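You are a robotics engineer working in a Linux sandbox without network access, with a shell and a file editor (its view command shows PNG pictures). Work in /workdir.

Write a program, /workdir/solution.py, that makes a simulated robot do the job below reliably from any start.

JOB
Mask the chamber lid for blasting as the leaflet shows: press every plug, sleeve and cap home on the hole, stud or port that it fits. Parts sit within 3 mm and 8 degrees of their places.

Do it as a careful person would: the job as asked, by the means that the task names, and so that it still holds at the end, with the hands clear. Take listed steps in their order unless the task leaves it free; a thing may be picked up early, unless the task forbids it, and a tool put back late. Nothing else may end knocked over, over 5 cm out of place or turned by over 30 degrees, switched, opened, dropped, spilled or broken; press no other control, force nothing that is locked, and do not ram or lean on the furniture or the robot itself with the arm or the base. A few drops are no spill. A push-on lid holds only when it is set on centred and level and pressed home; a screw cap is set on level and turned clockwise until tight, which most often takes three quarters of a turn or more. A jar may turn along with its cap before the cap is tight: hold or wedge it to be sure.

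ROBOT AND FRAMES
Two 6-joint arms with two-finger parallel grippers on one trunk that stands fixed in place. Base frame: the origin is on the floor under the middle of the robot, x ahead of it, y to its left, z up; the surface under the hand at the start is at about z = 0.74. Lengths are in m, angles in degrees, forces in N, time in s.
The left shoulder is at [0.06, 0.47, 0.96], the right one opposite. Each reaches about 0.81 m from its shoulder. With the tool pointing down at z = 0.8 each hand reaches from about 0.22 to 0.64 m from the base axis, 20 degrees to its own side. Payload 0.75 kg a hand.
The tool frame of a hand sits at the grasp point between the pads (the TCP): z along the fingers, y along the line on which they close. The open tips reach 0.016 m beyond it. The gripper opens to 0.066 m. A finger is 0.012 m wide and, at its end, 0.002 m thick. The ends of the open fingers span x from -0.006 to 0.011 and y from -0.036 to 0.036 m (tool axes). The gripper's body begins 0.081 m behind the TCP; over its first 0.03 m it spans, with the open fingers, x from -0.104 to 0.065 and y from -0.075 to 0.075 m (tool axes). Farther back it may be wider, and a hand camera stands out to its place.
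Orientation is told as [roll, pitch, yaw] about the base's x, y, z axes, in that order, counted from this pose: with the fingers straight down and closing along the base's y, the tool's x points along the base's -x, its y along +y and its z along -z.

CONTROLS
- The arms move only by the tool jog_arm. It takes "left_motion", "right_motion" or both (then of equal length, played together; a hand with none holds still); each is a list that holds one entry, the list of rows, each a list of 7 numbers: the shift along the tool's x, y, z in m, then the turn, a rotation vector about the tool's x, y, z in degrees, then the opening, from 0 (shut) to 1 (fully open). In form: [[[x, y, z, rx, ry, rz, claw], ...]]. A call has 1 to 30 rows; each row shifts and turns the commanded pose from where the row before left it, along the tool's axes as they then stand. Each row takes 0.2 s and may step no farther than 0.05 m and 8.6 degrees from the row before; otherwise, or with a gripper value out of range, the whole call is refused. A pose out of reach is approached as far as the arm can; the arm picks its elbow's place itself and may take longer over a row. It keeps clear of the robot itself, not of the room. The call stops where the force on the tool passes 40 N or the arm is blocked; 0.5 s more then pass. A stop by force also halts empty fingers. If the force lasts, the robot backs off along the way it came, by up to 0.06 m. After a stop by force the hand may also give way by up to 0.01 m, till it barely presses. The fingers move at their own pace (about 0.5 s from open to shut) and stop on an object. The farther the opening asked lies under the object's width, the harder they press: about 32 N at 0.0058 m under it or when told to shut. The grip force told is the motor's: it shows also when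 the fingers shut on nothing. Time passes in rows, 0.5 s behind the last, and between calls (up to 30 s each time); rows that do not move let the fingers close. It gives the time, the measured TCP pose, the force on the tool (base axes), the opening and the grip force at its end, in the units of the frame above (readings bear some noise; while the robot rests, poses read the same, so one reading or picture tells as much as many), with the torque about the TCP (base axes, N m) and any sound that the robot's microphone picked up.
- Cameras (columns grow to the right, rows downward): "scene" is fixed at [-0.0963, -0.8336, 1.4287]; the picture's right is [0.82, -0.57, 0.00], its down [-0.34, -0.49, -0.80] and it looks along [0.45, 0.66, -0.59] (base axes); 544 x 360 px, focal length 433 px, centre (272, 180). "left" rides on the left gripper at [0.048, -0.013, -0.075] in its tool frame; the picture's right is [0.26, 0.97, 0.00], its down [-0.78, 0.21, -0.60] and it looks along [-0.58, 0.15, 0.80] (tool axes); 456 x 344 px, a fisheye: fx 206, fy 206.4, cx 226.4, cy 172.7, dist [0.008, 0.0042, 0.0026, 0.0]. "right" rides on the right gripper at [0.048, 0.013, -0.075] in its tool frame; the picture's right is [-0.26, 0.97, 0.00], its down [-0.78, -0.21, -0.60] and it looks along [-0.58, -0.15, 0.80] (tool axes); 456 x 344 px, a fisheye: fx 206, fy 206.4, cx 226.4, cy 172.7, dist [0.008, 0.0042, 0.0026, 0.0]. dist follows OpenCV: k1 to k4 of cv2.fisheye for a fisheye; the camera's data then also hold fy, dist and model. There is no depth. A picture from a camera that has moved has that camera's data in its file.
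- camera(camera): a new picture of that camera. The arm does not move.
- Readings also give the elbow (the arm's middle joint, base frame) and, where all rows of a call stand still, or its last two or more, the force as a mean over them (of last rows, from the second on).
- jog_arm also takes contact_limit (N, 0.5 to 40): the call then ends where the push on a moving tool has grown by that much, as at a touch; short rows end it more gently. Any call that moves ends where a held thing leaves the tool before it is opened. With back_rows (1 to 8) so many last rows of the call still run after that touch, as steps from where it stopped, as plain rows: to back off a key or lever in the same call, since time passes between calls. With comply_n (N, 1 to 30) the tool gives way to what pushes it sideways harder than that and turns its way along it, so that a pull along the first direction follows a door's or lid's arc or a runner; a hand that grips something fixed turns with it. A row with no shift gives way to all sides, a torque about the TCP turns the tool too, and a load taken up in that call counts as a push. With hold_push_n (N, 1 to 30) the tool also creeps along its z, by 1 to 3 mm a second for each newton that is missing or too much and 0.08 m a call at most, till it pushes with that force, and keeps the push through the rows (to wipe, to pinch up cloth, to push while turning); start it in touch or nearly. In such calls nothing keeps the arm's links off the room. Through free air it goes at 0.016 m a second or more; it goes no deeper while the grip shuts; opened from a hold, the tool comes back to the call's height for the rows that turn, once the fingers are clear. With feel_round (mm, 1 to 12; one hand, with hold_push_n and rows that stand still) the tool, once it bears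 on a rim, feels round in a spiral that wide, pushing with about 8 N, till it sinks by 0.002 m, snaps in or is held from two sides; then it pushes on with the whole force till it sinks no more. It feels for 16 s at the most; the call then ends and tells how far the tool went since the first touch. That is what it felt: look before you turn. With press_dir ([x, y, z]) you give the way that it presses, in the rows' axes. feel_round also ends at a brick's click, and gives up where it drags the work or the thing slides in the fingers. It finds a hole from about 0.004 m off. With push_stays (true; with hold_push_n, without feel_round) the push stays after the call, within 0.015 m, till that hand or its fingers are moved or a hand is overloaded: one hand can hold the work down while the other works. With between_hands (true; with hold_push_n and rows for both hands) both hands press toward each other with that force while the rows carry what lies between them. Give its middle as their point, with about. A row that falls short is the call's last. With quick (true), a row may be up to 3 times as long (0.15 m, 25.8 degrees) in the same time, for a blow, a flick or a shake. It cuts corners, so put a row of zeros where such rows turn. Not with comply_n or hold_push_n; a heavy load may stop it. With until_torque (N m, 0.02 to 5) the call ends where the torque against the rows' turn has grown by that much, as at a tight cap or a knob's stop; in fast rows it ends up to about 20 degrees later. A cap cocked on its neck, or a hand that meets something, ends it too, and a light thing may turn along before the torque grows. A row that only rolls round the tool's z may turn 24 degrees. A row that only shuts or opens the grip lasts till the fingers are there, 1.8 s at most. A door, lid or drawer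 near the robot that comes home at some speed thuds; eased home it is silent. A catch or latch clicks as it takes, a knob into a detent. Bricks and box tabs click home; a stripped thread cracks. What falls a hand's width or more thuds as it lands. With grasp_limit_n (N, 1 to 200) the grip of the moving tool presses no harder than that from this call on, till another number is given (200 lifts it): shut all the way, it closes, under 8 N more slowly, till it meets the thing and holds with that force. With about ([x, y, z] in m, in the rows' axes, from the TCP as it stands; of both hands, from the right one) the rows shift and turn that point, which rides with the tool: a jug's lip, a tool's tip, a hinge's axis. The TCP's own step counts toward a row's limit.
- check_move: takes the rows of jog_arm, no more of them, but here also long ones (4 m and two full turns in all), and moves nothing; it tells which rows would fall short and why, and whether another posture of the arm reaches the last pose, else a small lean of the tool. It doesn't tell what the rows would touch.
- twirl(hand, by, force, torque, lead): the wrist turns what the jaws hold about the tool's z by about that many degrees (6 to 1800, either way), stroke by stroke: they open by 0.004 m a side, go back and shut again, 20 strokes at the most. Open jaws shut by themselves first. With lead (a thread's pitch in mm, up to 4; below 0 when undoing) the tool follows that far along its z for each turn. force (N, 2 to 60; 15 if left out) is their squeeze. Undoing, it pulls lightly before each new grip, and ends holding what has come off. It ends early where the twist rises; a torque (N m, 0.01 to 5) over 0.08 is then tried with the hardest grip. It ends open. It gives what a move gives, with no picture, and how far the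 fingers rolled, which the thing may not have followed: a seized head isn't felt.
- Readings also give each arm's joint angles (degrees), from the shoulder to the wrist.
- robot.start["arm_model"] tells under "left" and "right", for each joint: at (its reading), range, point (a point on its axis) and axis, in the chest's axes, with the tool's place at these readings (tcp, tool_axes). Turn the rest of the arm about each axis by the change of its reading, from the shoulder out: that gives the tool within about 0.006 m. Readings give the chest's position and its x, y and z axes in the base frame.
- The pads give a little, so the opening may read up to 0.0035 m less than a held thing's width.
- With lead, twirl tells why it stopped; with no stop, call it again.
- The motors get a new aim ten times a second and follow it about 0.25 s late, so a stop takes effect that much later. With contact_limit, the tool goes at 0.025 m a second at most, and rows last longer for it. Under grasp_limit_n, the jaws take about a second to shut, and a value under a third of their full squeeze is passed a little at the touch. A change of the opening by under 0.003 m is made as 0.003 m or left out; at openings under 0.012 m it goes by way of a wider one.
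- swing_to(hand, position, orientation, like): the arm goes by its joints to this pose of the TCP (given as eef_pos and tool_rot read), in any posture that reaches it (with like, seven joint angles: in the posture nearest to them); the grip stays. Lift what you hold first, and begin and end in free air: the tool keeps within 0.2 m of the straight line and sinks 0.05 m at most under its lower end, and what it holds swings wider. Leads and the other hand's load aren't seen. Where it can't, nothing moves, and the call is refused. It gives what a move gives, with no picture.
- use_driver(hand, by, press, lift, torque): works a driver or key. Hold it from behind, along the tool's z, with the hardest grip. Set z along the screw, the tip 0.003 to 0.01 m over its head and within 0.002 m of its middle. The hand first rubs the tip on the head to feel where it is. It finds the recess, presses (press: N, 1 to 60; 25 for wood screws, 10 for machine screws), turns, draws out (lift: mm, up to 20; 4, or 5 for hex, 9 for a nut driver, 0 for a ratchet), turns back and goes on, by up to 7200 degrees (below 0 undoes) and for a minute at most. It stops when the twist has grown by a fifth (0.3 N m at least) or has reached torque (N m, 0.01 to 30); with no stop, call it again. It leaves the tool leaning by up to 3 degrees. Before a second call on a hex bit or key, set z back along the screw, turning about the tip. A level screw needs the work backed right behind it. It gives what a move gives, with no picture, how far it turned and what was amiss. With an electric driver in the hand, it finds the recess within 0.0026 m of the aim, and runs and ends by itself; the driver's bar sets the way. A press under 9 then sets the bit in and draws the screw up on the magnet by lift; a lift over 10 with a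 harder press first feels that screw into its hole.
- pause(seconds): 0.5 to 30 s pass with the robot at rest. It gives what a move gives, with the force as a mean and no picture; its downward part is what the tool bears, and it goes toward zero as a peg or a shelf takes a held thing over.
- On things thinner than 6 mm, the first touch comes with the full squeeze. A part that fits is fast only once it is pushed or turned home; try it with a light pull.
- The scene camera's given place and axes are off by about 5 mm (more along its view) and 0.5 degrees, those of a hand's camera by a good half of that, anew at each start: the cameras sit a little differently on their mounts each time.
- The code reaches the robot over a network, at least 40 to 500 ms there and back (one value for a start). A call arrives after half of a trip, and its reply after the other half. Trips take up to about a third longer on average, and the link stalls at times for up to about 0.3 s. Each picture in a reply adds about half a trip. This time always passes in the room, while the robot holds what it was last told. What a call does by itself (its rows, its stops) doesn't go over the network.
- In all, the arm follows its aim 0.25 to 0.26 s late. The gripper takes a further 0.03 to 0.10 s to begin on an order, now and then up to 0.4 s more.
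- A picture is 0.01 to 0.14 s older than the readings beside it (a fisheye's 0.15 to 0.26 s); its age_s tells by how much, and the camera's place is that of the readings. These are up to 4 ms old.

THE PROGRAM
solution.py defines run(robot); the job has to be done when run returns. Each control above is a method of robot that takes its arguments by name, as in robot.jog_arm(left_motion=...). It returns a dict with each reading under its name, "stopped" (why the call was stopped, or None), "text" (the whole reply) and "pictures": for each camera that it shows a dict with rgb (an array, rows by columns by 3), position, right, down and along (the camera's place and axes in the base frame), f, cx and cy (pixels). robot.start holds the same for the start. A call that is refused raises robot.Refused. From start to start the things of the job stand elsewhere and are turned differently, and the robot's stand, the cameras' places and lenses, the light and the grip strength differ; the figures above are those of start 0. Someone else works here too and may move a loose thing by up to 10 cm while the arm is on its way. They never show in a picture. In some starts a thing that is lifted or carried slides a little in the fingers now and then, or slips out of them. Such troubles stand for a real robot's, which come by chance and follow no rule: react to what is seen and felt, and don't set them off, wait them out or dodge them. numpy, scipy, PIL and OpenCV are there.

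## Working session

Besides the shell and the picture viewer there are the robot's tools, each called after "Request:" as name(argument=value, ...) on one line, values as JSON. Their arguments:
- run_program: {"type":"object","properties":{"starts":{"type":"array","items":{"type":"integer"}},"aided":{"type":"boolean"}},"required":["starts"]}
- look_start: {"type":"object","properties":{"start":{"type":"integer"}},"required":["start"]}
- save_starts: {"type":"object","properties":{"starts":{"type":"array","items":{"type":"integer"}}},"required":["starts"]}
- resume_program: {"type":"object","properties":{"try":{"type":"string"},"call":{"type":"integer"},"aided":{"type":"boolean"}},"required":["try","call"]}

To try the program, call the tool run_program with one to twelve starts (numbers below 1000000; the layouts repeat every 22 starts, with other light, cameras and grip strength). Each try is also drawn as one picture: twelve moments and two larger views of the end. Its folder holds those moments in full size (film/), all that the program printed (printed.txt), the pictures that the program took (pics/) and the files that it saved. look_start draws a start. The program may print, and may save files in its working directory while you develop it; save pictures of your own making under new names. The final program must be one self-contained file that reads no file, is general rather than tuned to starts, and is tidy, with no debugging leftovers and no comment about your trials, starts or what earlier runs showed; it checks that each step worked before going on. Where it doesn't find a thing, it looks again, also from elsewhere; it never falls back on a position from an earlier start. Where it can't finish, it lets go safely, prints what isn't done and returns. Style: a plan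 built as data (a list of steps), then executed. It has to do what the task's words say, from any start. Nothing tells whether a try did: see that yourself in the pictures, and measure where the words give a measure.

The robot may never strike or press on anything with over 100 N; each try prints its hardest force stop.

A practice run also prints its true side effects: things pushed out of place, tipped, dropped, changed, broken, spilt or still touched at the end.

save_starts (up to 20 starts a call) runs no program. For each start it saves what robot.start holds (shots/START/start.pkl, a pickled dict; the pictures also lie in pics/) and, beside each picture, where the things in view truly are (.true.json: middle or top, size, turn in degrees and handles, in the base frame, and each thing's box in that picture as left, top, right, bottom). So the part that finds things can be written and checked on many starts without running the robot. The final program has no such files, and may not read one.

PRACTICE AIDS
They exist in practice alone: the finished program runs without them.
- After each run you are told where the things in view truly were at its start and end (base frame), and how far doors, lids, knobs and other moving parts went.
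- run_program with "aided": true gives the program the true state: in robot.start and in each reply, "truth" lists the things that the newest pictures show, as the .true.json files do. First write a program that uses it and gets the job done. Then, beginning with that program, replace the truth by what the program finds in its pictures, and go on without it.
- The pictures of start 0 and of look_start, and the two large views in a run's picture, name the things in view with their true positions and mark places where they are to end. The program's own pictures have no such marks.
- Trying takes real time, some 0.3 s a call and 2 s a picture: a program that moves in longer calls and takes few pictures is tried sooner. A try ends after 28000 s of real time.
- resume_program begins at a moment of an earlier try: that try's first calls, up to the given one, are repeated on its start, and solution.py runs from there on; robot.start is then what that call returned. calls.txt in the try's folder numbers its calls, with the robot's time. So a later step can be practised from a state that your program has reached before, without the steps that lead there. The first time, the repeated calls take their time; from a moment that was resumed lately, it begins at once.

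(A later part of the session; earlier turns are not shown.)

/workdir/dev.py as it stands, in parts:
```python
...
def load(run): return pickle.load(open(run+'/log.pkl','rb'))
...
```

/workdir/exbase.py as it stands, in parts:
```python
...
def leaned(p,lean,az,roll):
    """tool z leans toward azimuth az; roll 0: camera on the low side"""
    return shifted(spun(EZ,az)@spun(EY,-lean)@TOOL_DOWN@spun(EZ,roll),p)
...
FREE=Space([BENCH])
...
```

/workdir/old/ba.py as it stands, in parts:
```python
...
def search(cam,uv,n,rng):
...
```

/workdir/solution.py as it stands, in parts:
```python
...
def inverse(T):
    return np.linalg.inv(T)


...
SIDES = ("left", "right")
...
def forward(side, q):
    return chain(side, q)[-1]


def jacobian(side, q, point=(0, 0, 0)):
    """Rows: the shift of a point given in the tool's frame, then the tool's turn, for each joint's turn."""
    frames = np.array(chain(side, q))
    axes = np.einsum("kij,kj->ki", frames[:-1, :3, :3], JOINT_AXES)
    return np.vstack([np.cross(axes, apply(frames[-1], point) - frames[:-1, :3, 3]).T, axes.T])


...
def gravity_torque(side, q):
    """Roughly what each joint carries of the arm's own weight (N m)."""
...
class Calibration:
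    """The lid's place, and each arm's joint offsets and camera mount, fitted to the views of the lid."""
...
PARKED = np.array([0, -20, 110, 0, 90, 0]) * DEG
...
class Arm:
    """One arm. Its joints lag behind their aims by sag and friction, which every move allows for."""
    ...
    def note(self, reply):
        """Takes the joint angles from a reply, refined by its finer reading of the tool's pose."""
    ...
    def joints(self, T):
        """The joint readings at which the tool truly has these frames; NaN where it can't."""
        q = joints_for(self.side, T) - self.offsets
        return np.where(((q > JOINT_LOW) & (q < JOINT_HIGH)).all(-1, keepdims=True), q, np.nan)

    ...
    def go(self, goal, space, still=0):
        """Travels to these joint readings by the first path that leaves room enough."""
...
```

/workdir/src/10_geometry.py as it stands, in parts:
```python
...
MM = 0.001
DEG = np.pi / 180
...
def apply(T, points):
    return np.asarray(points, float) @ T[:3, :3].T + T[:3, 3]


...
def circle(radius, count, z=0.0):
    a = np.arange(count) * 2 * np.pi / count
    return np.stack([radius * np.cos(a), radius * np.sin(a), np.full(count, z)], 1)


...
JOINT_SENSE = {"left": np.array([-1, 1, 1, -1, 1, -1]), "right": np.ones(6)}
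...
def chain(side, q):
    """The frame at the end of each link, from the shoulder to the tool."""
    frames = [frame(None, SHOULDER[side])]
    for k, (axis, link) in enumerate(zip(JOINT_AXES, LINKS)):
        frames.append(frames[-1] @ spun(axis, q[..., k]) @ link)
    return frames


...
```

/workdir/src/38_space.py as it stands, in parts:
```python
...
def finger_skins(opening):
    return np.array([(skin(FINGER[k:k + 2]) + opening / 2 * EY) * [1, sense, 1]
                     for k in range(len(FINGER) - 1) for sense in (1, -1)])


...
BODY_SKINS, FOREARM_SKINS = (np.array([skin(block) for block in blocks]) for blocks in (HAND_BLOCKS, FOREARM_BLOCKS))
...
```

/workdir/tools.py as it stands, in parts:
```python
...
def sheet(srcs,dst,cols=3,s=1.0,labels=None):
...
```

View /workdir/tmp/a.png

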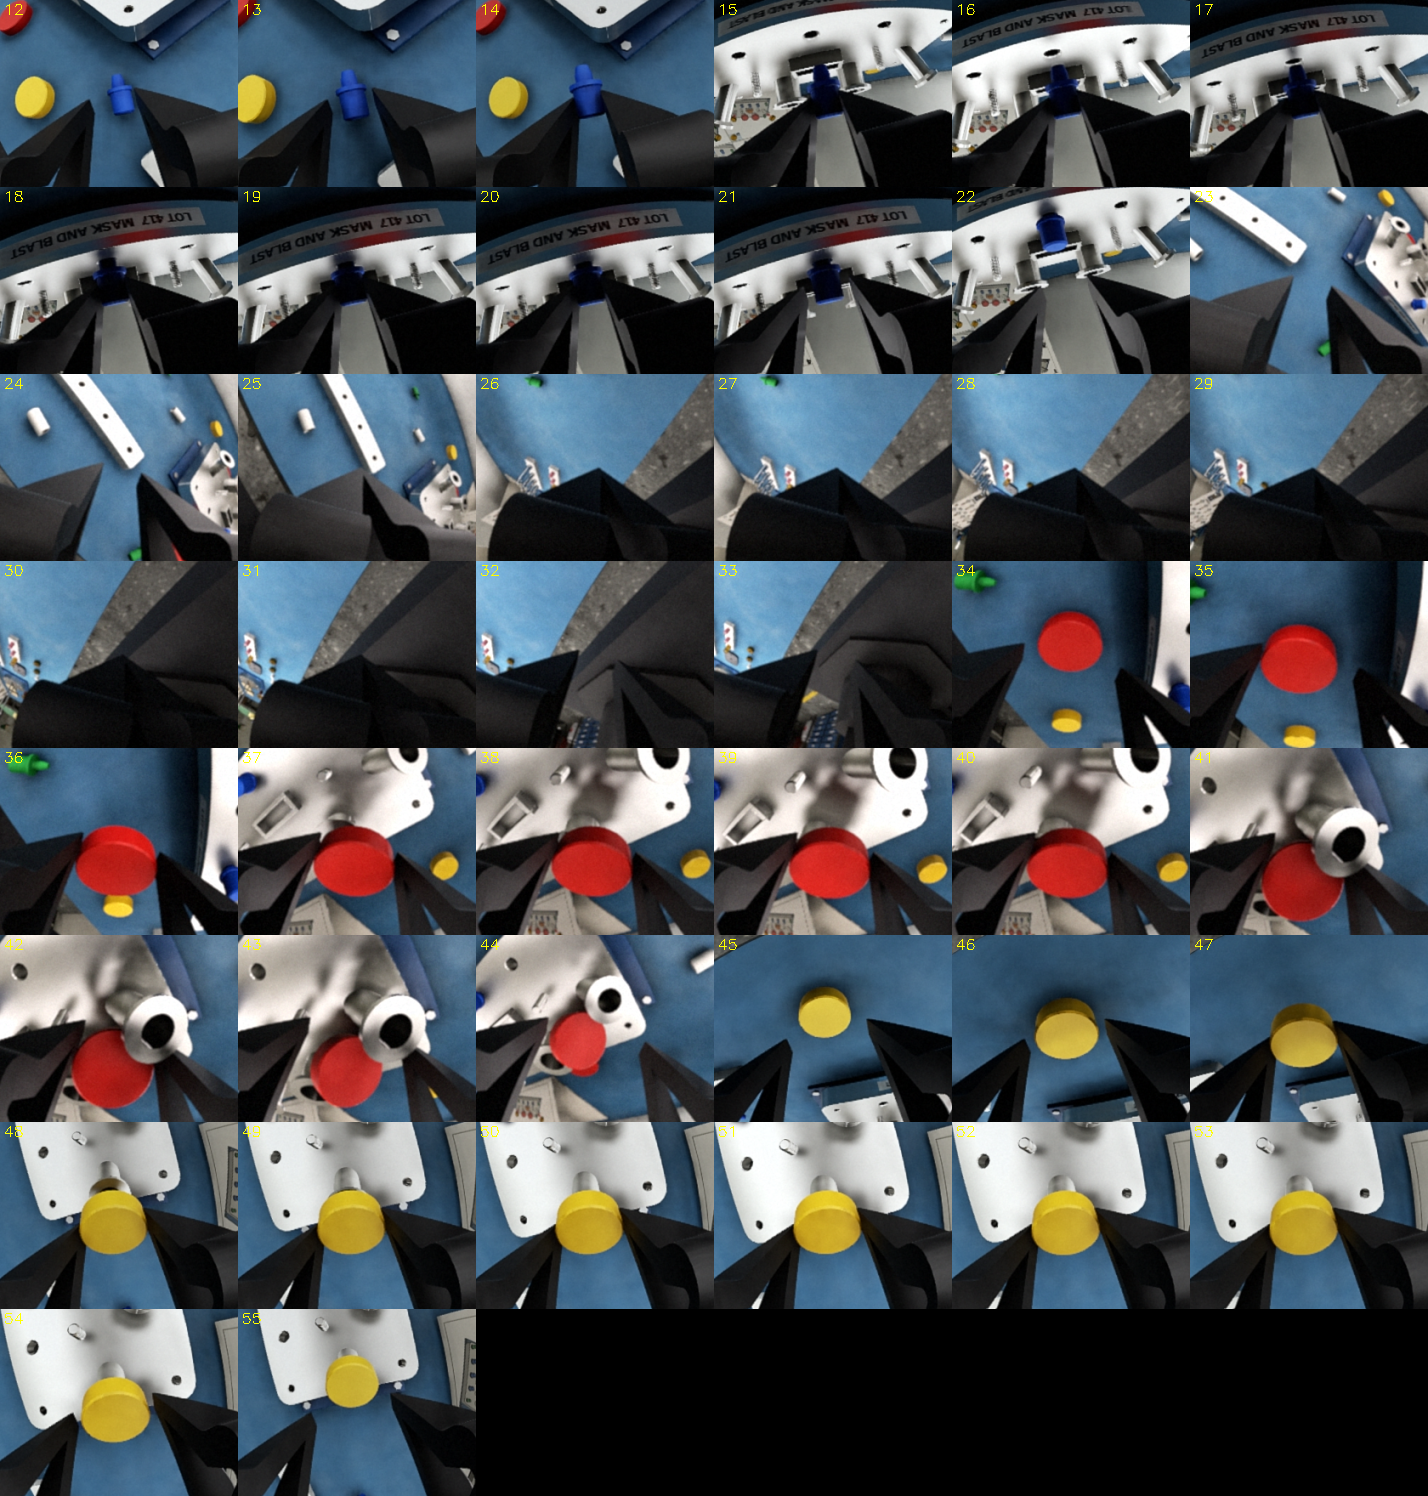

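```bash
cd /workdir && cat > t8.py <<'E'
from dev import *
L=load('runs/017_start14'); n=0
for i,l in enumerate(L):
    if l['kind']!='cam' and l['h']=='left' and l['aim'] is not None:
        q=np.array(l['r']['left_joint angles'])[[0,1,3,4,5,6]]*JOINT_SENSE['left']
        t=[x for x in l['r']['text'].split('\n') if not x.startswith(('left_','right_','clock','chest'))]
        print(i,l['tag'],len(l['k']['left_motion'][0]),q,(q-l['aim']/DEG).round(1),t); n+=1
        if n>17: break
E
python t8.py
```

```text
2  12 [ -0.2 -20.  110.    0.2  90.1   0.3] [-0.5  0.8  0.2  0.1  0.   0. ] ["left joints allow a turn about the tool's z of: [170.0, -170.0]"]
4  21 [-53.5  36.1  58.4  -0.   75.4   0.5] [ 0.4  0.3  1.2  0.1 -0.1  0.3] ["left joints allow a turn about the tool's z of: [170.0, -170.0]"]
6  18 [-56.4  33.2  74.2  13.7  51.5 -69.1] [ 0.2  2.1 -0.1 -0.4  0.3  0.6] ["left joints allow a turn about the tool's z of: [240.0, -100.0]"]
8  30 [-46.6  35.7  72.7 -12.4  58.5  97.5] [-0.8  0.5 -0.1  1.7  0.3 -7.8] ["left joints allow a turn about the tool's z of: [70.0, -270.0]"]
9  6 [-46.1  35.8  73.2 -13.8  58.1 105.5] [-0.3  0.6  0.4  0.3 -0.1  0.2] ["left joints allow a turn about the tool's z of: [70.0, -280.0]"]
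11  24 [-54.8  28.3  93.    1.9  24.7  -1.1] [ 0.3  1.7  0.5  0.5 -0.1 -0.3] ["left joints allow a turn about the tool's z of: [170.0, -170.0]"]
13  20 [-54.1  49.8  44.4   1.1  83.7 -70.1] [-0.3  0.5  1.1 -0.1  0.   0.5] ["left joints allow a turn about the tool's z of: [240.0, -100.0]"]
15  14 [-58.9  41.2  66.3  24.2  59.7 -31.7] [ 0.3  2.2  0.4 -0.  -0.2 -0.2] ["left joints allow a turn about the tool's z of: [200.0, -140.0]"]
17  20 [ -0.2 -20.1 110.1   0.2  89.9   0.1] [-0.5  0.6  1.2  0.2 -0.1  0.1] ["left joints allow a turn about the tool's z of: [170.0, -170.0]"]
65 green 30 [-78.7  14.8 132.8  70.1  51.5  20.2] [ -2.4  -8.7   3.1 -24.7  19.5 -21.7] ["left hand out of reach, approached as far as the arm can: row 28 (row 28: the arm would meet the robot's body; short by 0.011 m and 6.0 degrees)", "left joints allow a turn about the tool's z of: [0.0, -190.0]"]
66 green 8 [-78.7  14.8 132.8  70.1  51.5  20.2] [ -2.4  -8.7   3.1 -24.7  19.5 -21.7] ["left hand out of reach, approached as far as the arm can: row 1 (row 1: the arm would meet the robot's body; short by 0.013 m and 7.0 degrees)", "left joints allow a turn about the tool's z of: [0.0, -190.0]"]
68 green 17 [-80.3  15.6 133.6  63.9  56.6   6.9] [ -6.2 -13.8   6.  -40.9  25.6 -27.5] ["left hand out of reach, approached as far as the arm can: row 12 (row 12: the arm would meet the robot's body; short by 0.012 m and 5.0 degrees)", "left joints allow a turn about the tool's z of: [0.0, -180.0]"]
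70 green 22 [-81.4  16.4 132.2  60.2  58.8   2.3] [ -7.6 -14.8   5.1 -47.7  28.  -29.8] ["left hand out of reach, approached as far as the arm can: row 19 (row 19: the arm would meet the robot's body; short by 0.01 m and 5.0 degrees)", "left joints allow a turn about the tool's z of: [0.0, -20.0]"]
71 green 22 [-82.   16.6 131.8  59.1  59.2   1.1] [ -8.4 -14.8   4.8 -49.   28.6 -31.2] ["left hand out of reach, approached as far as the arm can: row 21 (row 21: the arm would meet the robot's body; short by 0.004 m and 3.0 degrees)", "left joints allow a turn about the tool's z of: [0.0, -20.0]"]
72 green 23 [-82.1  16.7 131.6  58.9  59.6   1. ] [ -8.5 -14.7   4.6 -49.5  29.3 -31.6] ["left joints allow a turn about the tool's z of: [0.0, -20.0]"]
73 green 23 [-82.   16.7 131.7  58.8  59.5   1.1] [ -8.4 -14.7   4.7 -49.6  29.2 -31.6] ["left joints allow a turn about the tool's z of: [0.0, -20.0]"]
74 green 23 [-82.   16.6 131.5  58.7  59.5   1.3] [ -8.4 -14.8   4.5 -49.7  29.2 -31.4] ["left joints allow a turn about the tool's z of: [0.0, -20.0]"]
75 green 23 [-82.1  16.8 131.7  58.2  59.5  -0. ] [ -8.5 -14.6   4.7 -50.2  29.2 -32.7] ["left joints allow a turn about the tool's z of: [0.0, -20.0]"]
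```

```bash
cd /workdir
cat > t8.py <<'E'
from dev import *
L=load(sys.argv[1]); X=[];Y=[];G=[]
class FA(Arm):
    def __init__(s,side): s.side=side
for h in ('right',):
  a=FA(h)
  for i,l in enumerate(L):
    if l['kind']=='jog_arm' and l['h']==h and l['aim'] is not None:
        a.note(l['r'])
        if len(l['k'][h+'_motion'][0])==30: continue
        w=np.r_[l['r'][h+'_ft_force'],l['r'][h+'_moment']]; X.append(a.q-l['aim']); Y.append(jacobian(h,a.q).T@w); G.append(gravity_torque(h,a.q))
X,Y,G=map(np.array,(X,Y,G)); ims=[]
for k in range(6):
    A=np.c_[Y[:,k],G[:,k],np.ones(len(X))]; c=np.linalg.lstsq(A,X[:,k],rcond=None)[0]; print(k,'K %.1f Kg %.1f c %.2f res %.2f'%(1/c[0],1/(c[1]+1e-12),c[2]/DEG,(A@c-X[:,k]).std()/DEG),'range',Y[:,k].min().round(2),Y[:,k].max().round(2))
print([k for k in L[-1]['r']]); print([l['r']['text'] for l in L if l['kind']=='jog_arm' and 'snap' in l['r']['text']][0])
E
python t8.py runs/017_start14
cat > ex7.py <<'E'

def main(rb):
    cal=Calibration(np.eye(4)); A={h:Arm(rb,h,cal) for h in SIDES}; rb.arms=A
    for h in A: A[h].go(PARKED,FREE)
    rng=np.random.default_rng(0); out=[]
    for n in range(260):
        h=SIDES[n%2]; a=A[h]; s=1 if h=='left' else -1
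        while True:
            p=np.array([rng.uniform(.18,.4),s*rng.uniform(-.2,.55),rng.choice([.755,.755,.8,.9])])
            T=leaned(p,rng.uniform(0,60)*DEG,rng.uniform(-120,120)*DEG,rng.uniform(-180,180)*DEG); q=a.joints(T)
            if np.isfinite(q).all(): break
        qs=np.array([PARKED+(q-PARKED)*t for t in np.r_[0,np.linspace(.3,1,15)]]); qs[0]=a.aim; F=forward(h,qs)
        rows=[[float(v) for v in (*x[3:],*(x[:3]/DEG),.4)] for x in map(untwist,inverse(F[:-1])@F[1:])]
        try: r=rb.robot.check_move(**{h+'_motion':[rows]})
        except rb.Refused as e: print(e); continue
        out.append((h,qs[1:],r['text']))
    pickle.dump(out,open('probe.pkl','wb'))
    for o in out[:4]: print(o[2][:400])
E
cat src/*.py exbase.py ex7.py > solution.py
```

```text
0 K 70.9 Kg 1000000000000.0 c 0.16 res 0.37 range -8.83 0.9
1 K 245.3 Kg 745.4 c 0.23 res 0.44 range -10.19 1.51
2 K 244.7 Kg 398.5 c 0.31 res 0.23 range -6.33 2.05
3 K 58.5 Kg 446.4 c 0.10 res 0.33 range -2.27 0.32
4 K 305.5 Kg -357.2 c 0.02 res 0.18 range -1.36 1.92
5 K 199.5 Kg 1000000000000.0 c 0.17 res 0.31 range -0.07 0.14
['stopped', 'text', 'clock', 'left_eef_pos', 'left_tool_rot', 'left_ft_force', 'left_moment', 'left_opening', 'left_grasp_force', 'left_joint angles', 'left_elbow', 'right_eef_pos', 'right_tool_rot', 'right_ft_force', 'right_moment', 'right_opening', 'right_grasp_force', 'right_joint angles', 'right_elbow', "right joints allow a turn about the tool's z of", 'chest position', 'chest axes']
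clock: 409.8
left_eef_pos: [0.3051, 0.479, 1.0662]
left_tool_rot: [0.0, 0.7, 1.3]
left_ft_force: [-1.2, -1.7, -2.3]
left_moment: [0.09, -0.04, -0.05]
left_opening: 0.0573
left_grasp_force: 0.1
left_joint angles: [-2.1, -21.0, 0.0, 110.2, 0.0, 91.6, -0.8]
left_elbow: [0.0079, 0.4678, 1.2611]
right_eef_pos: [0.4502, -0.1072, 0.8225]
right_tool_rot: [2.9, 13.5, -83.6]
right_ft_force: [5.9, -4.8, 6.4]
right_moment: [-0.09, 0.24, 0.03]
right_opening: 0.0359
right_grasp_force: 33.1
right_joint angles: [39.3, 38.5, 0.0, 79.6, 12.3, 52.6, 116.5]
right_elbow: [0.2409, -0.3219, 1.1579]
right joints allow a turn about the tool's z of: [60.0, -290.0]
chest position: [-0.0, -0.0002, 0.9601]
chest axes: [[1.0, 0.0, 0.0], [0.0, 1.0, 0.0001], [0.0, -0.0001, 1.0]]
heard: snap
```

Request:
run_program(starts=[14])

```text
start 14: the program ran to its end; ended at 147 s after 264 calls; force stops 0; side effects: none; picture: runs/018_start14/film.png
truly, at the start (base frame, m): small masking plug middle [0.535, 0.287, 0.747], turned 132.0 degrees; small masking plug middle [0.496, 0.356, 0.747], turned 71.0 degrees; small masking plug middle [0.272, 0.107, 0.747], turned 155.0 degrees; small masking plug middle [0.417, 0.427, 0.747], turned 110.0 degrees; large masking plug middle [0.423, -0.268, 0.749], turned -120.0 degrees; large masking plug middle [0.506, -0.405, 0.749], turned -110.0 degrees; large masking plug middle [0.345, -0.132, 0.749], turned -119.0 degrees; stud sleeve middle [0.479, 0.206, 0.747], turned 103.0 degrees; stud sleeve middle [0.274, 0.296, 0.747], turned -97.0 degrees; slot plug middle [0.27, -0.325, 0.749], turned 63.0 degrees; wide port cap middle [0.319, 0.039, 0.747], turned -40.0 degrees; wide port cap middle [0.55, 0.025, 0.747], turned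 -131.0 degrees; narrow port cap middle [0.609, 0.121, 0.747], turned 65.0 degrees; narrow port cap middle [0.286, -0.077, 0.747], turned -52.0 degrees; leaflet middle [0.664, -0.251, 0.873], turned -88.0 degrees
truly, at the end (base frame, m): small masking plug middle [0.535, 0.287, 0.747], turned 132.0 degrees; small masking plug middle [0.496, 0.356, 0.747], turned 71.0 degrees; small masking plug middle [0.272, 0.107, 0.747], turned 155.0 degrees; small masking plug middle [0.417, 0.427, 0.747], turned 110.0 degrees; large masking plug middle [0.423, -0.268, 0.749], turned -120.0 degrees; large masking plug middle [0.506, -0.405, 0.749], turned -110.0 degrees; large masking plug middle [0.345, -0.132, 0.749], turned -119.0 degrees; stud sleeve middle [0.479, 0.206, 0.747], turned 103.0 degrees; stud sleeve middle [0.274, 0.296, 0.747], turned -97.0 degrees; slot plug middle [0.27, -0.325, 0.749], turned 63.0 degrees; wide port cap middle [0.319, 0.039, 0.747], turned -40.0 degrees; wide port cap middle [0.55, 0.025, 0.747], turned -131.0 degrees; narrow port cap middle [0.609, 0.121, 0.747], turned 65.0 degrees; narrow port cap middle [0.286, -0.077, 0.747], turned -52.0 degrees; filament middle [0.39, 0.699, 0.756], turned -90.0 degrees; pole rod middle [0.475, 0.737, 0.782], turned -90.0 degrees
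every row is in reach
every row is in reach
left hand would fall short: row 10, 11, 12, 13, 14, 15 (row 10: the arm would meet the robot's body; short by 0.007 m and 5.0 degrees; no clear posture reaches the last pose from here)
every row is in reach
```

```bash
cd /workdir && cat > t8.py <<'E'
from dev import *
import re,collections
O=pickle.load(open('runs/018_start14/probe.pkl','rb')); C=collections.Counter(); good=[];bad=[]
for h,qs,t in O:
    m=re.search(r'\(row (\d+): ([^;]*)',t); C[m.group(2) if m else t]+=1
    n=int(m.group(1))-1 if m else len(qs); good+=[(h,q) for q in qs[:n]]
    if m and 'body' in t: bad.append((h,qs[n]))
print(C)
im=np.full((2,700,700,3),255,np.uint8)
for S,col in ((good,(0,160,0)),(bad,(0,0,255))):
  for h,q in S:
    F=chain(h,q); 
    for P in (F[4][:3,3],):
        cv2.circle(im[0],(int(350-P[1]*600),int(500-P[0]*1000)),2,col,-1); cv2.circle(im[1],(int(100+np.hypot(P[0],P[1])*1000),int(1300-P[2]*1000)),2,col,-1)
for h,q in bad: F=chain(h,q); print(h[0],'wrist',F[4][:3,3].round(3),'tcp',F[6][:3,3].round(2),'elbow',F[2][:3,3].round(2))
sheet(list(im),'tmp/a.png',2,.7); pickle.dump((good,bad),open('tmp/body.pkl','wb'))
E
python t8.py
```

```text
Counter({'every row is in reach': 199, "the arm would meet the robot's body": 61})
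l wrist [0.226 0.597 0.987] tcp [0.23 0.47 0.83] elbow [0.12 0.52 1.26]
r wrist [ 0.25  -0.477  0.948] tcp [ 0.27 -0.52  0.76] elbow [ 0.18 -0.47  1.24]
l wrist [0.253 0.635 0.965] tcp [0.2  0.54 0.8 ] elbow [0.16 0.55 1.24]
l wrist [0.143 0.002 0.907] tcp [ 0.25 -0.07  0.76] elbow [0.11 0.21 1.12]
r wrist [ 0.113 -0.032  0.885] tcp [0.26 0.02 0.76] elbow [ 0.09 -0.21  1.12]
l wrist [0.221 0.385 0.929] tcp [0.25 0.24 0.79] elbow [0.19 0.4  1.23]
l wrist [0.153 0.068 0.959] tcp [0.25 0.16 0.81] elbow [0.11 0.26 1.18]
l wrist [ 0.154 -0.014  0.949] tcp [0.27 0.05 0.8 ] elbow [0.11 0.22 1.13]
r wrist [ 0.24  -0.124  0.946] tcp [ 0.23 -0.07  0.76] elbow [ 0.16 -0.29  1.18]
l wrist [0.225 0.188 0.957] tcp [0.3  0.28 0.8 ] elbow [0.15 0.32 1.21]
l wrist [0.153 0.241 0.995] tcp [0.22 0.34 0.83] elbow [0.09 0.39 1.25]
l wrist [0.252 0.431 0.922] tcp [0.26 0.26 0.82] elbow [0.22 0.44 1.22]
r wrist [ 0.214 -0.416  0.993] tcp [ 0.23 -0.37  0.8 ] elbow [ 0.09 -0.46  1.26]
r wrist [ 0.232 -0.022  0.93 ] tcp [ 0.26 -0.17  0.8 ] elbow [ 0.15 -0.23  1.13]
l wrist [0.131 0.317 0.895] tcp [0.27 0.23 0.78] elbow [0.14 0.29 1.19]
l wrist [0.202 0.194 0.961] tcp [0.3  0.28 0.82] elbow [0.13 0.33 1.22]
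r wrist [ 0.151 -0.47   1.113] tcp [ 0.19 -0.5   0.92] elbow [-0.14 -0.47  1.19]
r wrist [ 0.188 -0.225  0.996] tcp [ 0.21 -0.29  0.81] elbow [ 0.11 -0.37  1.25]
l wrist [ 0.154 -0.026  0.925] tcp [ 0.31 -0.05  0.8 ] elbow [0.11 0.21 1.11]
r wrist [ 0.242 -0.152  0.955] tcp [ 0.24 -0.14  0.75] elbow [ 0.16 -0.3   1.2 ]
l wrist [0.189 0.032 0.97 ] tcp [0.2  0.14 0.8 ] elbow [0.12 0.25 1.16]
l wrist [0.174 0.135 0.986] tcp [0.25 0.12 0.8 ] elbow [0.11 0.31 1.22]
r wrist [ 0.211 -0.067  1.016] tcp [ 0.21 -0.07  0.82] elbow [ 0.13 -0.29  1.2 ]
l wrist [0.128 0.058 0.967] tcp [0.28 0.02 0.84] elbow [0.09 0.26 1.18]
r wrist [ 0.192 -0.081  1.013] tcp [ 0.22 -0.1   0.82] elbow [ 0.12 -0.3   1.21]
l wrist [ 0.208 -0.032  0.977] tcp [ 0.22 -0.04  0.78] elbow [0.13 0.22 1.12]
l wrist [0.174 0.031 0.909] tcp [0.32 0.01 0.78] elbow [0.12 0.23 1.13]
r wrist [ 0.234 -0.23   0.979] tcp [ 0.22 -0.26  0.78] elbow [ 0.14 -0.36  1.23]
l wrist [0.21  0.247 0.905] tcp [0.27 0.37 0.76] elbow [0.17 0.31 1.2 ]
r wrist [0.152 0.053 0.931] tcp [ 0.24 -0.04  0.78] elbow [ 0.11 -0.2   1.09]
l wrist [0.226 0.227 0.907] tcp [0.25 0.06 0.8 ] elbow [0.17 0.31 1.19]
l wrist [0.17  0.221 0.931] tcp [0.32 0.26 0.81] elbow [0.13 0.31 1.21]
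l wrist [ 0.211 -0.051  0.977] tcp [ 0.22 -0.02  0.78] elbow [0.14 0.21 1.1 ]
r wrist [ 0.192 -0.386  1.008] tcp [ 0.19 -0.39  0.81] elbow [ 0.06 -0.47  1.27]
l wrist [0.167 0.174 0.954] tcp [0.24 0.25 0.78] elbow [0.12 0.31 1.22]
r wrist [0.191 0.064 0.997] tcp [0.19 0.03 0.8 ] elbow [ 0.12 -0.21  1.1 ]
l wrist [0.181 0.208 1.007] tcp [0.22 0.27 0.82] elbow [0.11 0.37 1.25]
r wrist [ 0.207 -0.056  0.912] tcp [ 0.28 -0.18  0.77] elbow [ 0.14 -0.24  1.14]
l wrist [0.255 0.283 0.891] tcp [0.23 0.44 0.77] elbow [0.21 0.33 1.18]
r wrist [ 0.237 -0.042  0.912] tcp [0.2  0.08 0.75] elbow [ 0.16 -0.23  1.13]
r wrist [ 0.212 -0.032  0.955] tcp [ 0.21 -0.02  0.76] elbow [ 0.14 -0.25  1.15]
r wrist [ 0.171 -0.098  0.919] tcp [0.26 0.02 0.79] elbow [ 0.12 -0.26  1.17]
l wrist [0.143 0.005 0.95 ] tcp [0.29 0.03 0.82] elbow [0.1  0.23 1.14]
l wrist [0.225 0.378 0.903] tcp [0.27 0.25 0.76] elbow [0.22 0.38 1.2 ]
l wrist [0.207 0.326 0.932] tcp [0.25 0.25 0.76] elbow [0.17 0.37 1.23]
r wrist [ 0.201 -0.63   0.899] tcp [ 0.25 -0.48  0.78] elbow [ 0.19 -0.61  1.2 ]
r wrist [0.138 0.01  0.997] tcp [ 0.21 -0.05  0.82] elbow [ 0.1  -0.24  1.16]
l wrist [0.171 0.504 1.099] tcp [0.19 0.51 0.9 ] elbow [-0.09  0.42  1.22]
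r wrist [ 0.256 -0.455  0.961] tcp [ 0.26 -0.49  0.76] elbow [ 0.17 -0.46  1.25]
l wrist [ 0.149 -0.013  0.931] tcp [ 0.26 -0.12  0.8 ] elbow [0.11 0.21 1.12]
l wrist [0.155 0.026 0.956] tcp [0.27 0.07 0.8 ] elbow [0.11 0.24 1.16]
l wrist [0.197 0.313 0.973] tcp [0.25 0.36 0.79] elbow [0.12 0.4  1.25]
r wrist [ 0.223 -0.12   0.988] tcp [ 0.23 -0.11  0.79] elbow [ 0.14 -0.31  1.21]
r wrist [ 0.139 -0.121  0.885] tcp [ 0.3  -0.07  0.78] elbow [ 0.11 -0.24  1.16]
l wrist [0.207 0.286 0.916] tcp [0.26 0.42 0.78] elbow [0.17 0.33 1.21]
l wrist [0.232 0.045 0.909] tcp [ 0.22 -0.08  0.76] elbow [0.16 0.23 1.13]
r wrist [ 0.224 -0.485  1.016] tcp [ 0.22 -0.49  0.82] elbow [ 0.06 -0.47  1.27]
l wrist [0.264 0.551 0.941] tcp [0.28 0.48 0.76] elbow [0.19 0.52 1.23]
l wrist [0.244 0.45  0.957] tcp [0.22 0.37 0.77] elbow [0.17 0.46 1.25]
r wrist [ 0.21  -0.228  0.951] tcp [ 0.24 -0.35  0.8 ] elbow [ 0.14 -0.34  1.22]
r wrist [ 0.196 -0.075  0.968] tcp [ 0.27 -0.14  0.79] elbow [ 0.13 -0.27  1.18]
```

View /workdir/tmp/a.png

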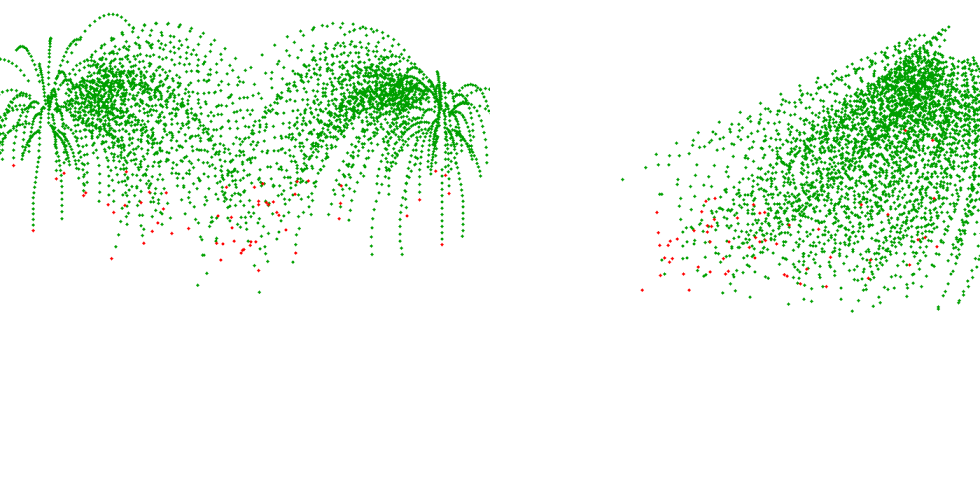

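```bash
cd /workdir && cat > t8.py <<'E'
from dev import *
good,bad=pickle.load(open('tmp/body.pkl','rb'))
SK=np.vstack([finger_skins(.026),BODY_SKINS]).reshape(-1,3)
def pts(S): return np.array([apply(forward(h,q),SK) for h,q in S])
good=[g for g in good if apply(forward(*g),SK)[:,0].min()<.25]
G,B=pts(good),pts(bad); R=[]
def d(P,x0,z0):
    a,b=P[...,0]-x0,P[...,2]-z0; return (np.hypot(np.maximum(a,0),np.maximum(b,0))+np.minimum(np.maximum(a,b),0)).min(1)
for x0 in np.arange(.1,.22,.01):
    for z0 in np.arange(.78,.93,.01):
        g,b=d(G,x0,z0),d(B,x0,z0); t=b.max(); R.append(((g<t).sum(),round(x0,3),round(z0,3),round(t,3),round(g.min(),3)))
print(sorted(R)[:8]); _,x0,z0,t,_=sorted(R)[0]; g,b=d(G,x0,z0),d(B,x0,z0)
print(np.sort(b*1000).round()); print(np.sort(g*1000).round()[:60])
for i in np.argsort(-b)[:6]: k=np.argmin([d(B[i:i+1,j:j+1],x0,z0)[0] for j in range(len(SK))]); print(bad[i][0],(b[i]*1000).round(),B[i,k].round(3),(SK[k]*1000).round())
E
python t8.py
```

```text
[(np.int64(132), np.float64(0.16), np.float64(0.93), np.float64(0.007), np.float64(-0.046)), (np.int64(136), np.float64(0.13), np.float64(0.92), np.float64(0.037), np.float64(-0.028)), (np.int64(136), np.float64(0.15), np.float64(0.93), np.float64(0.017), np.float64(-0.042)), (np.int64(139), np.float64(0.1), np.float64(0.91), np.float64(0.067), np.float64(-0.003)), (np.int64(139), np.float64(0.11), np.float64(0.91), np.float64(0.058), np.float64(-0.013)), (np.int64(139), np.float64(0.12), np.float64(0.92), np.float64(0.047), np.float64(-0.023)), (np.int64(142), np.float64(0.14), np.float64(0.92), np.float64(0.029), np.float64(-0.032)), (np.int64(142), np.float64(0.14), np.float64(0.93), np.float64(0.027), np.float64(-0.038))]
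[-71. -67. -63. -60. -56. -55. -55. -54. -51. -49. -48. -44. -44. -42. -39. -38. -38. -36. -35. -35. -34. -33. -32. -31. -31. -28. -27. -26. -25. -23. -23. -21. -21. -21. -20. -20. -19. -18. -17.
 -17. -17. -16. -15. -14. -11. -10.  -9.  -8.  -4.  -2.  -2.  -1.  -1.  -1.   1.   1.   1.   1.   2.   7.   7.]
[-46. -45. -43. -43. -42. -38. -38. -38. -35. -34. -32. -31. -29. -28. -27. -27. -26. -25. -25. -24. -24. -22. -22. -22. -21. -20. -20. -19. -19. -19. -18. -18. -18. -17. -17. -16. -16. -15. -15.
 -15. -14. -14. -12. -12. -12. -12. -12. -11. -10. -10. -10. -10. -10. -10.  -9.  -9.  -9.  -9.  -9.  -8.]
right 7.0 [ 0.164 -0.515  0.936] [-14.  31. -20.]
left 7.0 [0.167 0.194 0.826] [-114.  -25. -117.]
right 2.0 [ 0.162 -0.145  0.854] [  27.  -77. -100.]
left 1.0 [0.161 0.323 0.833] [  27.   77. -100.]
right 1.0 [ 0.161 -0.053  0.93 ] [  28.   28. -230.]
left 1.0 [0.161 0.485 0.867] [-114.  -25. -117.]
```

```bash
cd /workdir && cat > t8.py <<'E'
from dev import *
good,bad=pickle.load(open('tmp/body.pkl','rb'))
SK=np.vstack([finger_skins(.026),BODY_SKINS]).reshape(-1,3)
def pts(S): return np.array([apply(forward(h,q),SK) for h,q in S])
good=[g for g in good if apply(forward(*g),SK)[:,0].min()<.25]
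G,B=pts(good),pts(bad)
ims=[np.full((500,700,3),255,np.uint8) for _ in range(2)]
for P,col in ((B,(0,0,255)),(G,(0,170,0))):
    P=P.reshape(-1,3); 
    u=((P[:,0]-.05)*2500).astype(int); v=((1.0-P[:,2])*1700).astype(int); m=(u>=0)&(u<700)&(v>=0)&(v<500); ims[0][v[m],u[m]]=col
    u=((P[:,1]+.7)*500).astype(int); v=((.3-P[:,0])*2000).astype(int); m=(u>=0)&(u<700)&(v>=0)&(v<500)&(P[:,2]<.87); ims[1][v[m],u[m]]=col
for x in np.arange(.05,.3,.05): cv2.putText(ims[0],'%.2f'%x,(int((x-.05)*2500),12),0,.4,0); cv2.putText(ims[1],'%.2f'%x,(0,int((.3-x)*2000)),0,.4,0)
for z in np.arange(.75,1,.05): cv2.putText(ims[0],'%.2f'%z,(0,int((1-z)*1700)),0,.4,0)
sheet(ims,'tmp/a.png',2)
E
python t8.py
```

```text
(no output)
```

View /workdir/tmp/a.png

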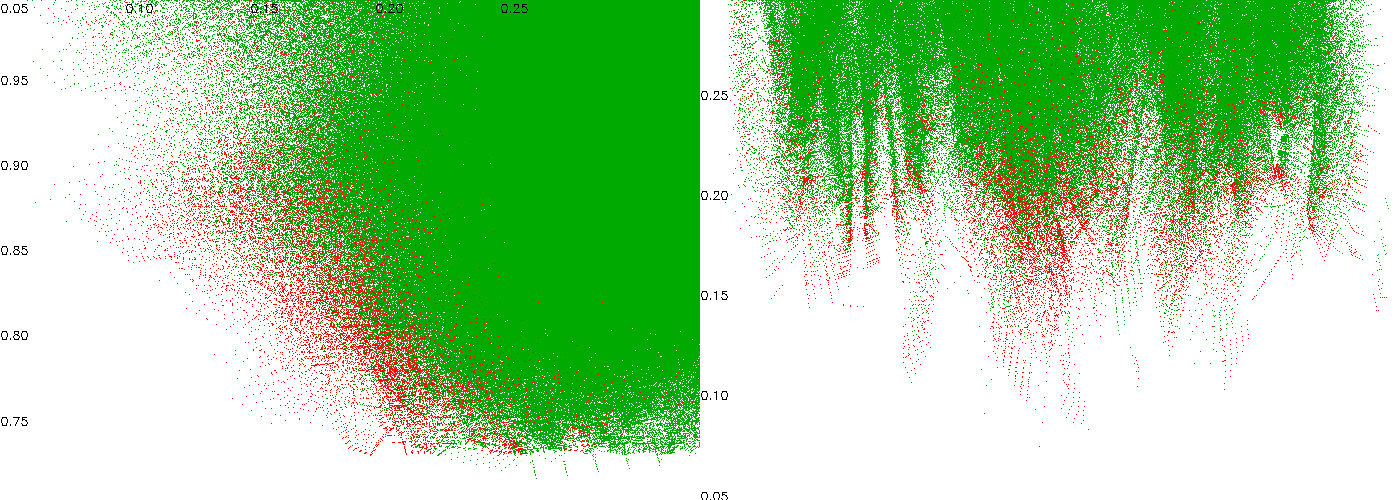

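```bash
cd /workdir && cat > t8.py <<'E'
from dev import *
good,bad=pickle.load(open('tmp/body.pkl','rb'))
C=np.array([[x,y,z] for x in range(-100,70,20) for y in (-60,-30,0,30,60) for z in range(-220,21,20)])*MM
def pts(S): return np.array([apply(forward(h,q),C) for h,q in S])
good=[g for g in good if apply(forward(*g),C)[:,0].min()<.22]
G,B=pts(good),pts(bad); R=[]
def d(P,x0,z0):
    a,b=P[...,0]-x0,P[...,2]-z0; return (np.hypot(np.maximum(a,0),np.maximum(b,0))+np.minimum(np.maximum(a,b),0))
for x0 in np.arange(.1,.21,.01):
    for z0 in np.arange(.78,.88,.01):
        r=d(G,x0,z0).min(0); E=d(B,x0,z0)<r; left=np.ones(len(B),bool); pick=[]
        for k in range(4): j=E[left].sum(0).argmax(); pick.append((tuple((C[j]*1000).round().astype(int).tolist()),round(float(r[j])*1000),int(E[left,j].sum()))); left&=~E[:,j]
        R.append((int(left.sum()),round(float(x0),2),round(float(z0),2),pick))
for r in sorted(R)[:6]: print(r)
E
python t8.py
```

```text
(12, 0.12, 0.8, [((0, -30, -60), 104, 20), ((0, 30, -80), 105, 15), ((-100, 0, -120), 71, 10), ((-40, -60, -120), 73, 4)])
(12, 0.13, 0.81, [((0, -30, -60), 92, 21), ((0, 30, -80), 93, 14), ((-100, 0, -120), 58, 10), ((-40, -60, -120), 62, 4)])
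(13, 0.1, 0.81, [((0, -30, -80), 121, 25), ((0, 30, -60), 119, 13), ((-100, 0, -120), 76, 7), ((-40, -60, -120), 89, 3)])
(13, 0.11, 0.81, [((0, -30, -80), 111, 25), ((0, 30, -60), 109, 13), ((-60, 0, -120), 100, 7), ((0, 30, -80), 110, 3)])
(13, 0.12, 0.82, [((0, -30, -80), 99, 24), ((0, 30, -60), 96, 12), ((-40, 0, -120), 100, 8), ((0, 60, -100), 73, 4)])
(13, 0.13, 0.82, [((0, -30, -80), 90, 24), ((0, 30, -60), 87, 13), ((-100, 0, -120), 49, 7), ((0, 60, -100), 65, 4)])
```

```bash
cd /workdir && cat > t8.py <<'E'
from dev import *
good,bad=pickle.load(open('tmp/body.pkl','rb'))
C=np.array([[0,-30,-70],[0,30,-70],[-100,0,-120],[-40,-60,-120],[-40,60,-120],[0,0,-200],[0,0,-20],[50,0,-85]])*MM
def pts(S): return np.array([apply(forward(h,q),C) for h,q in S])
good=[g for g in good if apply(forward(*g),C)[:,0].min()<.28]
G,B=pts(good),pts(bad)
def d(P,x0=.13,z0=.81):
    a,b=P[...,0]-x0,P[...,2]-z0; return (np.hypot(np.maximum(a,0),np.maximum(b,0))+np.minimum(np.maximum(a,b),0))
def c(P): return np.hypot(np.hypot(P[...,0]-.06,abs(P[...,1])-.47),np.maximum(P[...,2]-.96,0))
r=d(G).min(0); rc=c(G).min(0); print((r*1000).round(),(rc*1000).round())
for i in np.flatnonzero(~(d(B)<r).any(1)): print(bad[i][0][0],B[i,6].round(2),((d(B[i])-r)*1000).round(),((c(B[i])-rc)*1000).round())
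E
python t8.py
```

```text
[93. 91. 58. 62. 58. 94. 79. 58.] [114. 103.  45. 120.  71. 157. 138. 113.]
l [0.23 0.48 0.85] [ 51.  15.  29. 102.  47. 108.  25. 104.] [ 89.  41. 160. 124.  64.  53.  31.  69.]
l [0.3  0.27 0.82] [ 43.  79.   8.  30.  90.  81.  86. 136.] [165. 235. 272. 134. 300. 169. 169. 204.]
r [ 0.19 -0.49  0.94] [ 94.  90. 143. 155. 159. 210.  63. 166.] [22. 15. 18. 13. 23. 21. -6. 59.]
r [ 0.21 -0.07  0.84] [  5.  35. 143.  84. 139. 128.   6.  44.] [288. 356. 361. 240. 405. 276. 292. 337.]
r [ 0.22 -0.1   0.84] [ 32.   5.  50.  83.  58. 119.  12.  94.] [321. 275. 406. 358. 298. 256. 267. 279.]
r [ 0.27 -0.17  0.79] [ 56.   7.  94. 121.  17.  34.  60.  46.] [279. 274. 447. 334. 358. 282. 229. 232.]
l [0.18 0.51 0.92] [ 68.  85. 191. 149. 186. 198.  44. 115.] [ -9.  50. 163.  12. 134.  24.  -6.  -6.]
r [ 0.26 -0.49  0.78] [ 55.  27.  16.  77.  41. 103.  54. 121.] [104.  86.  79.  88.  66.  39.  66. 132.]
l [0.24 0.36 0.81] [27.  6. 14. 59. 13. 82. 34. 99.] [ 89. 119.  77.  32. 135.  51.  76. 144.]
r [ 0.23 -0.11  0.81] [ 33.   2. 146. 130.  79. 108.  20.  26.] [270. 308. 438. 287. 385. 230. 262. 238.]
r [ 0.22 -0.49  0.84] [ 53.   9. 112. 143.  75. 133.  19.  67.] [ 81.  33. 156. 111.  47.  16.  28.  54.]
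l [0.28 0.49 0.77] [ 38.  71.  29.  25. 101.  94.  72. 131.] [ 96. 129.  80.  48. 136.  62.  84. 153.]
```

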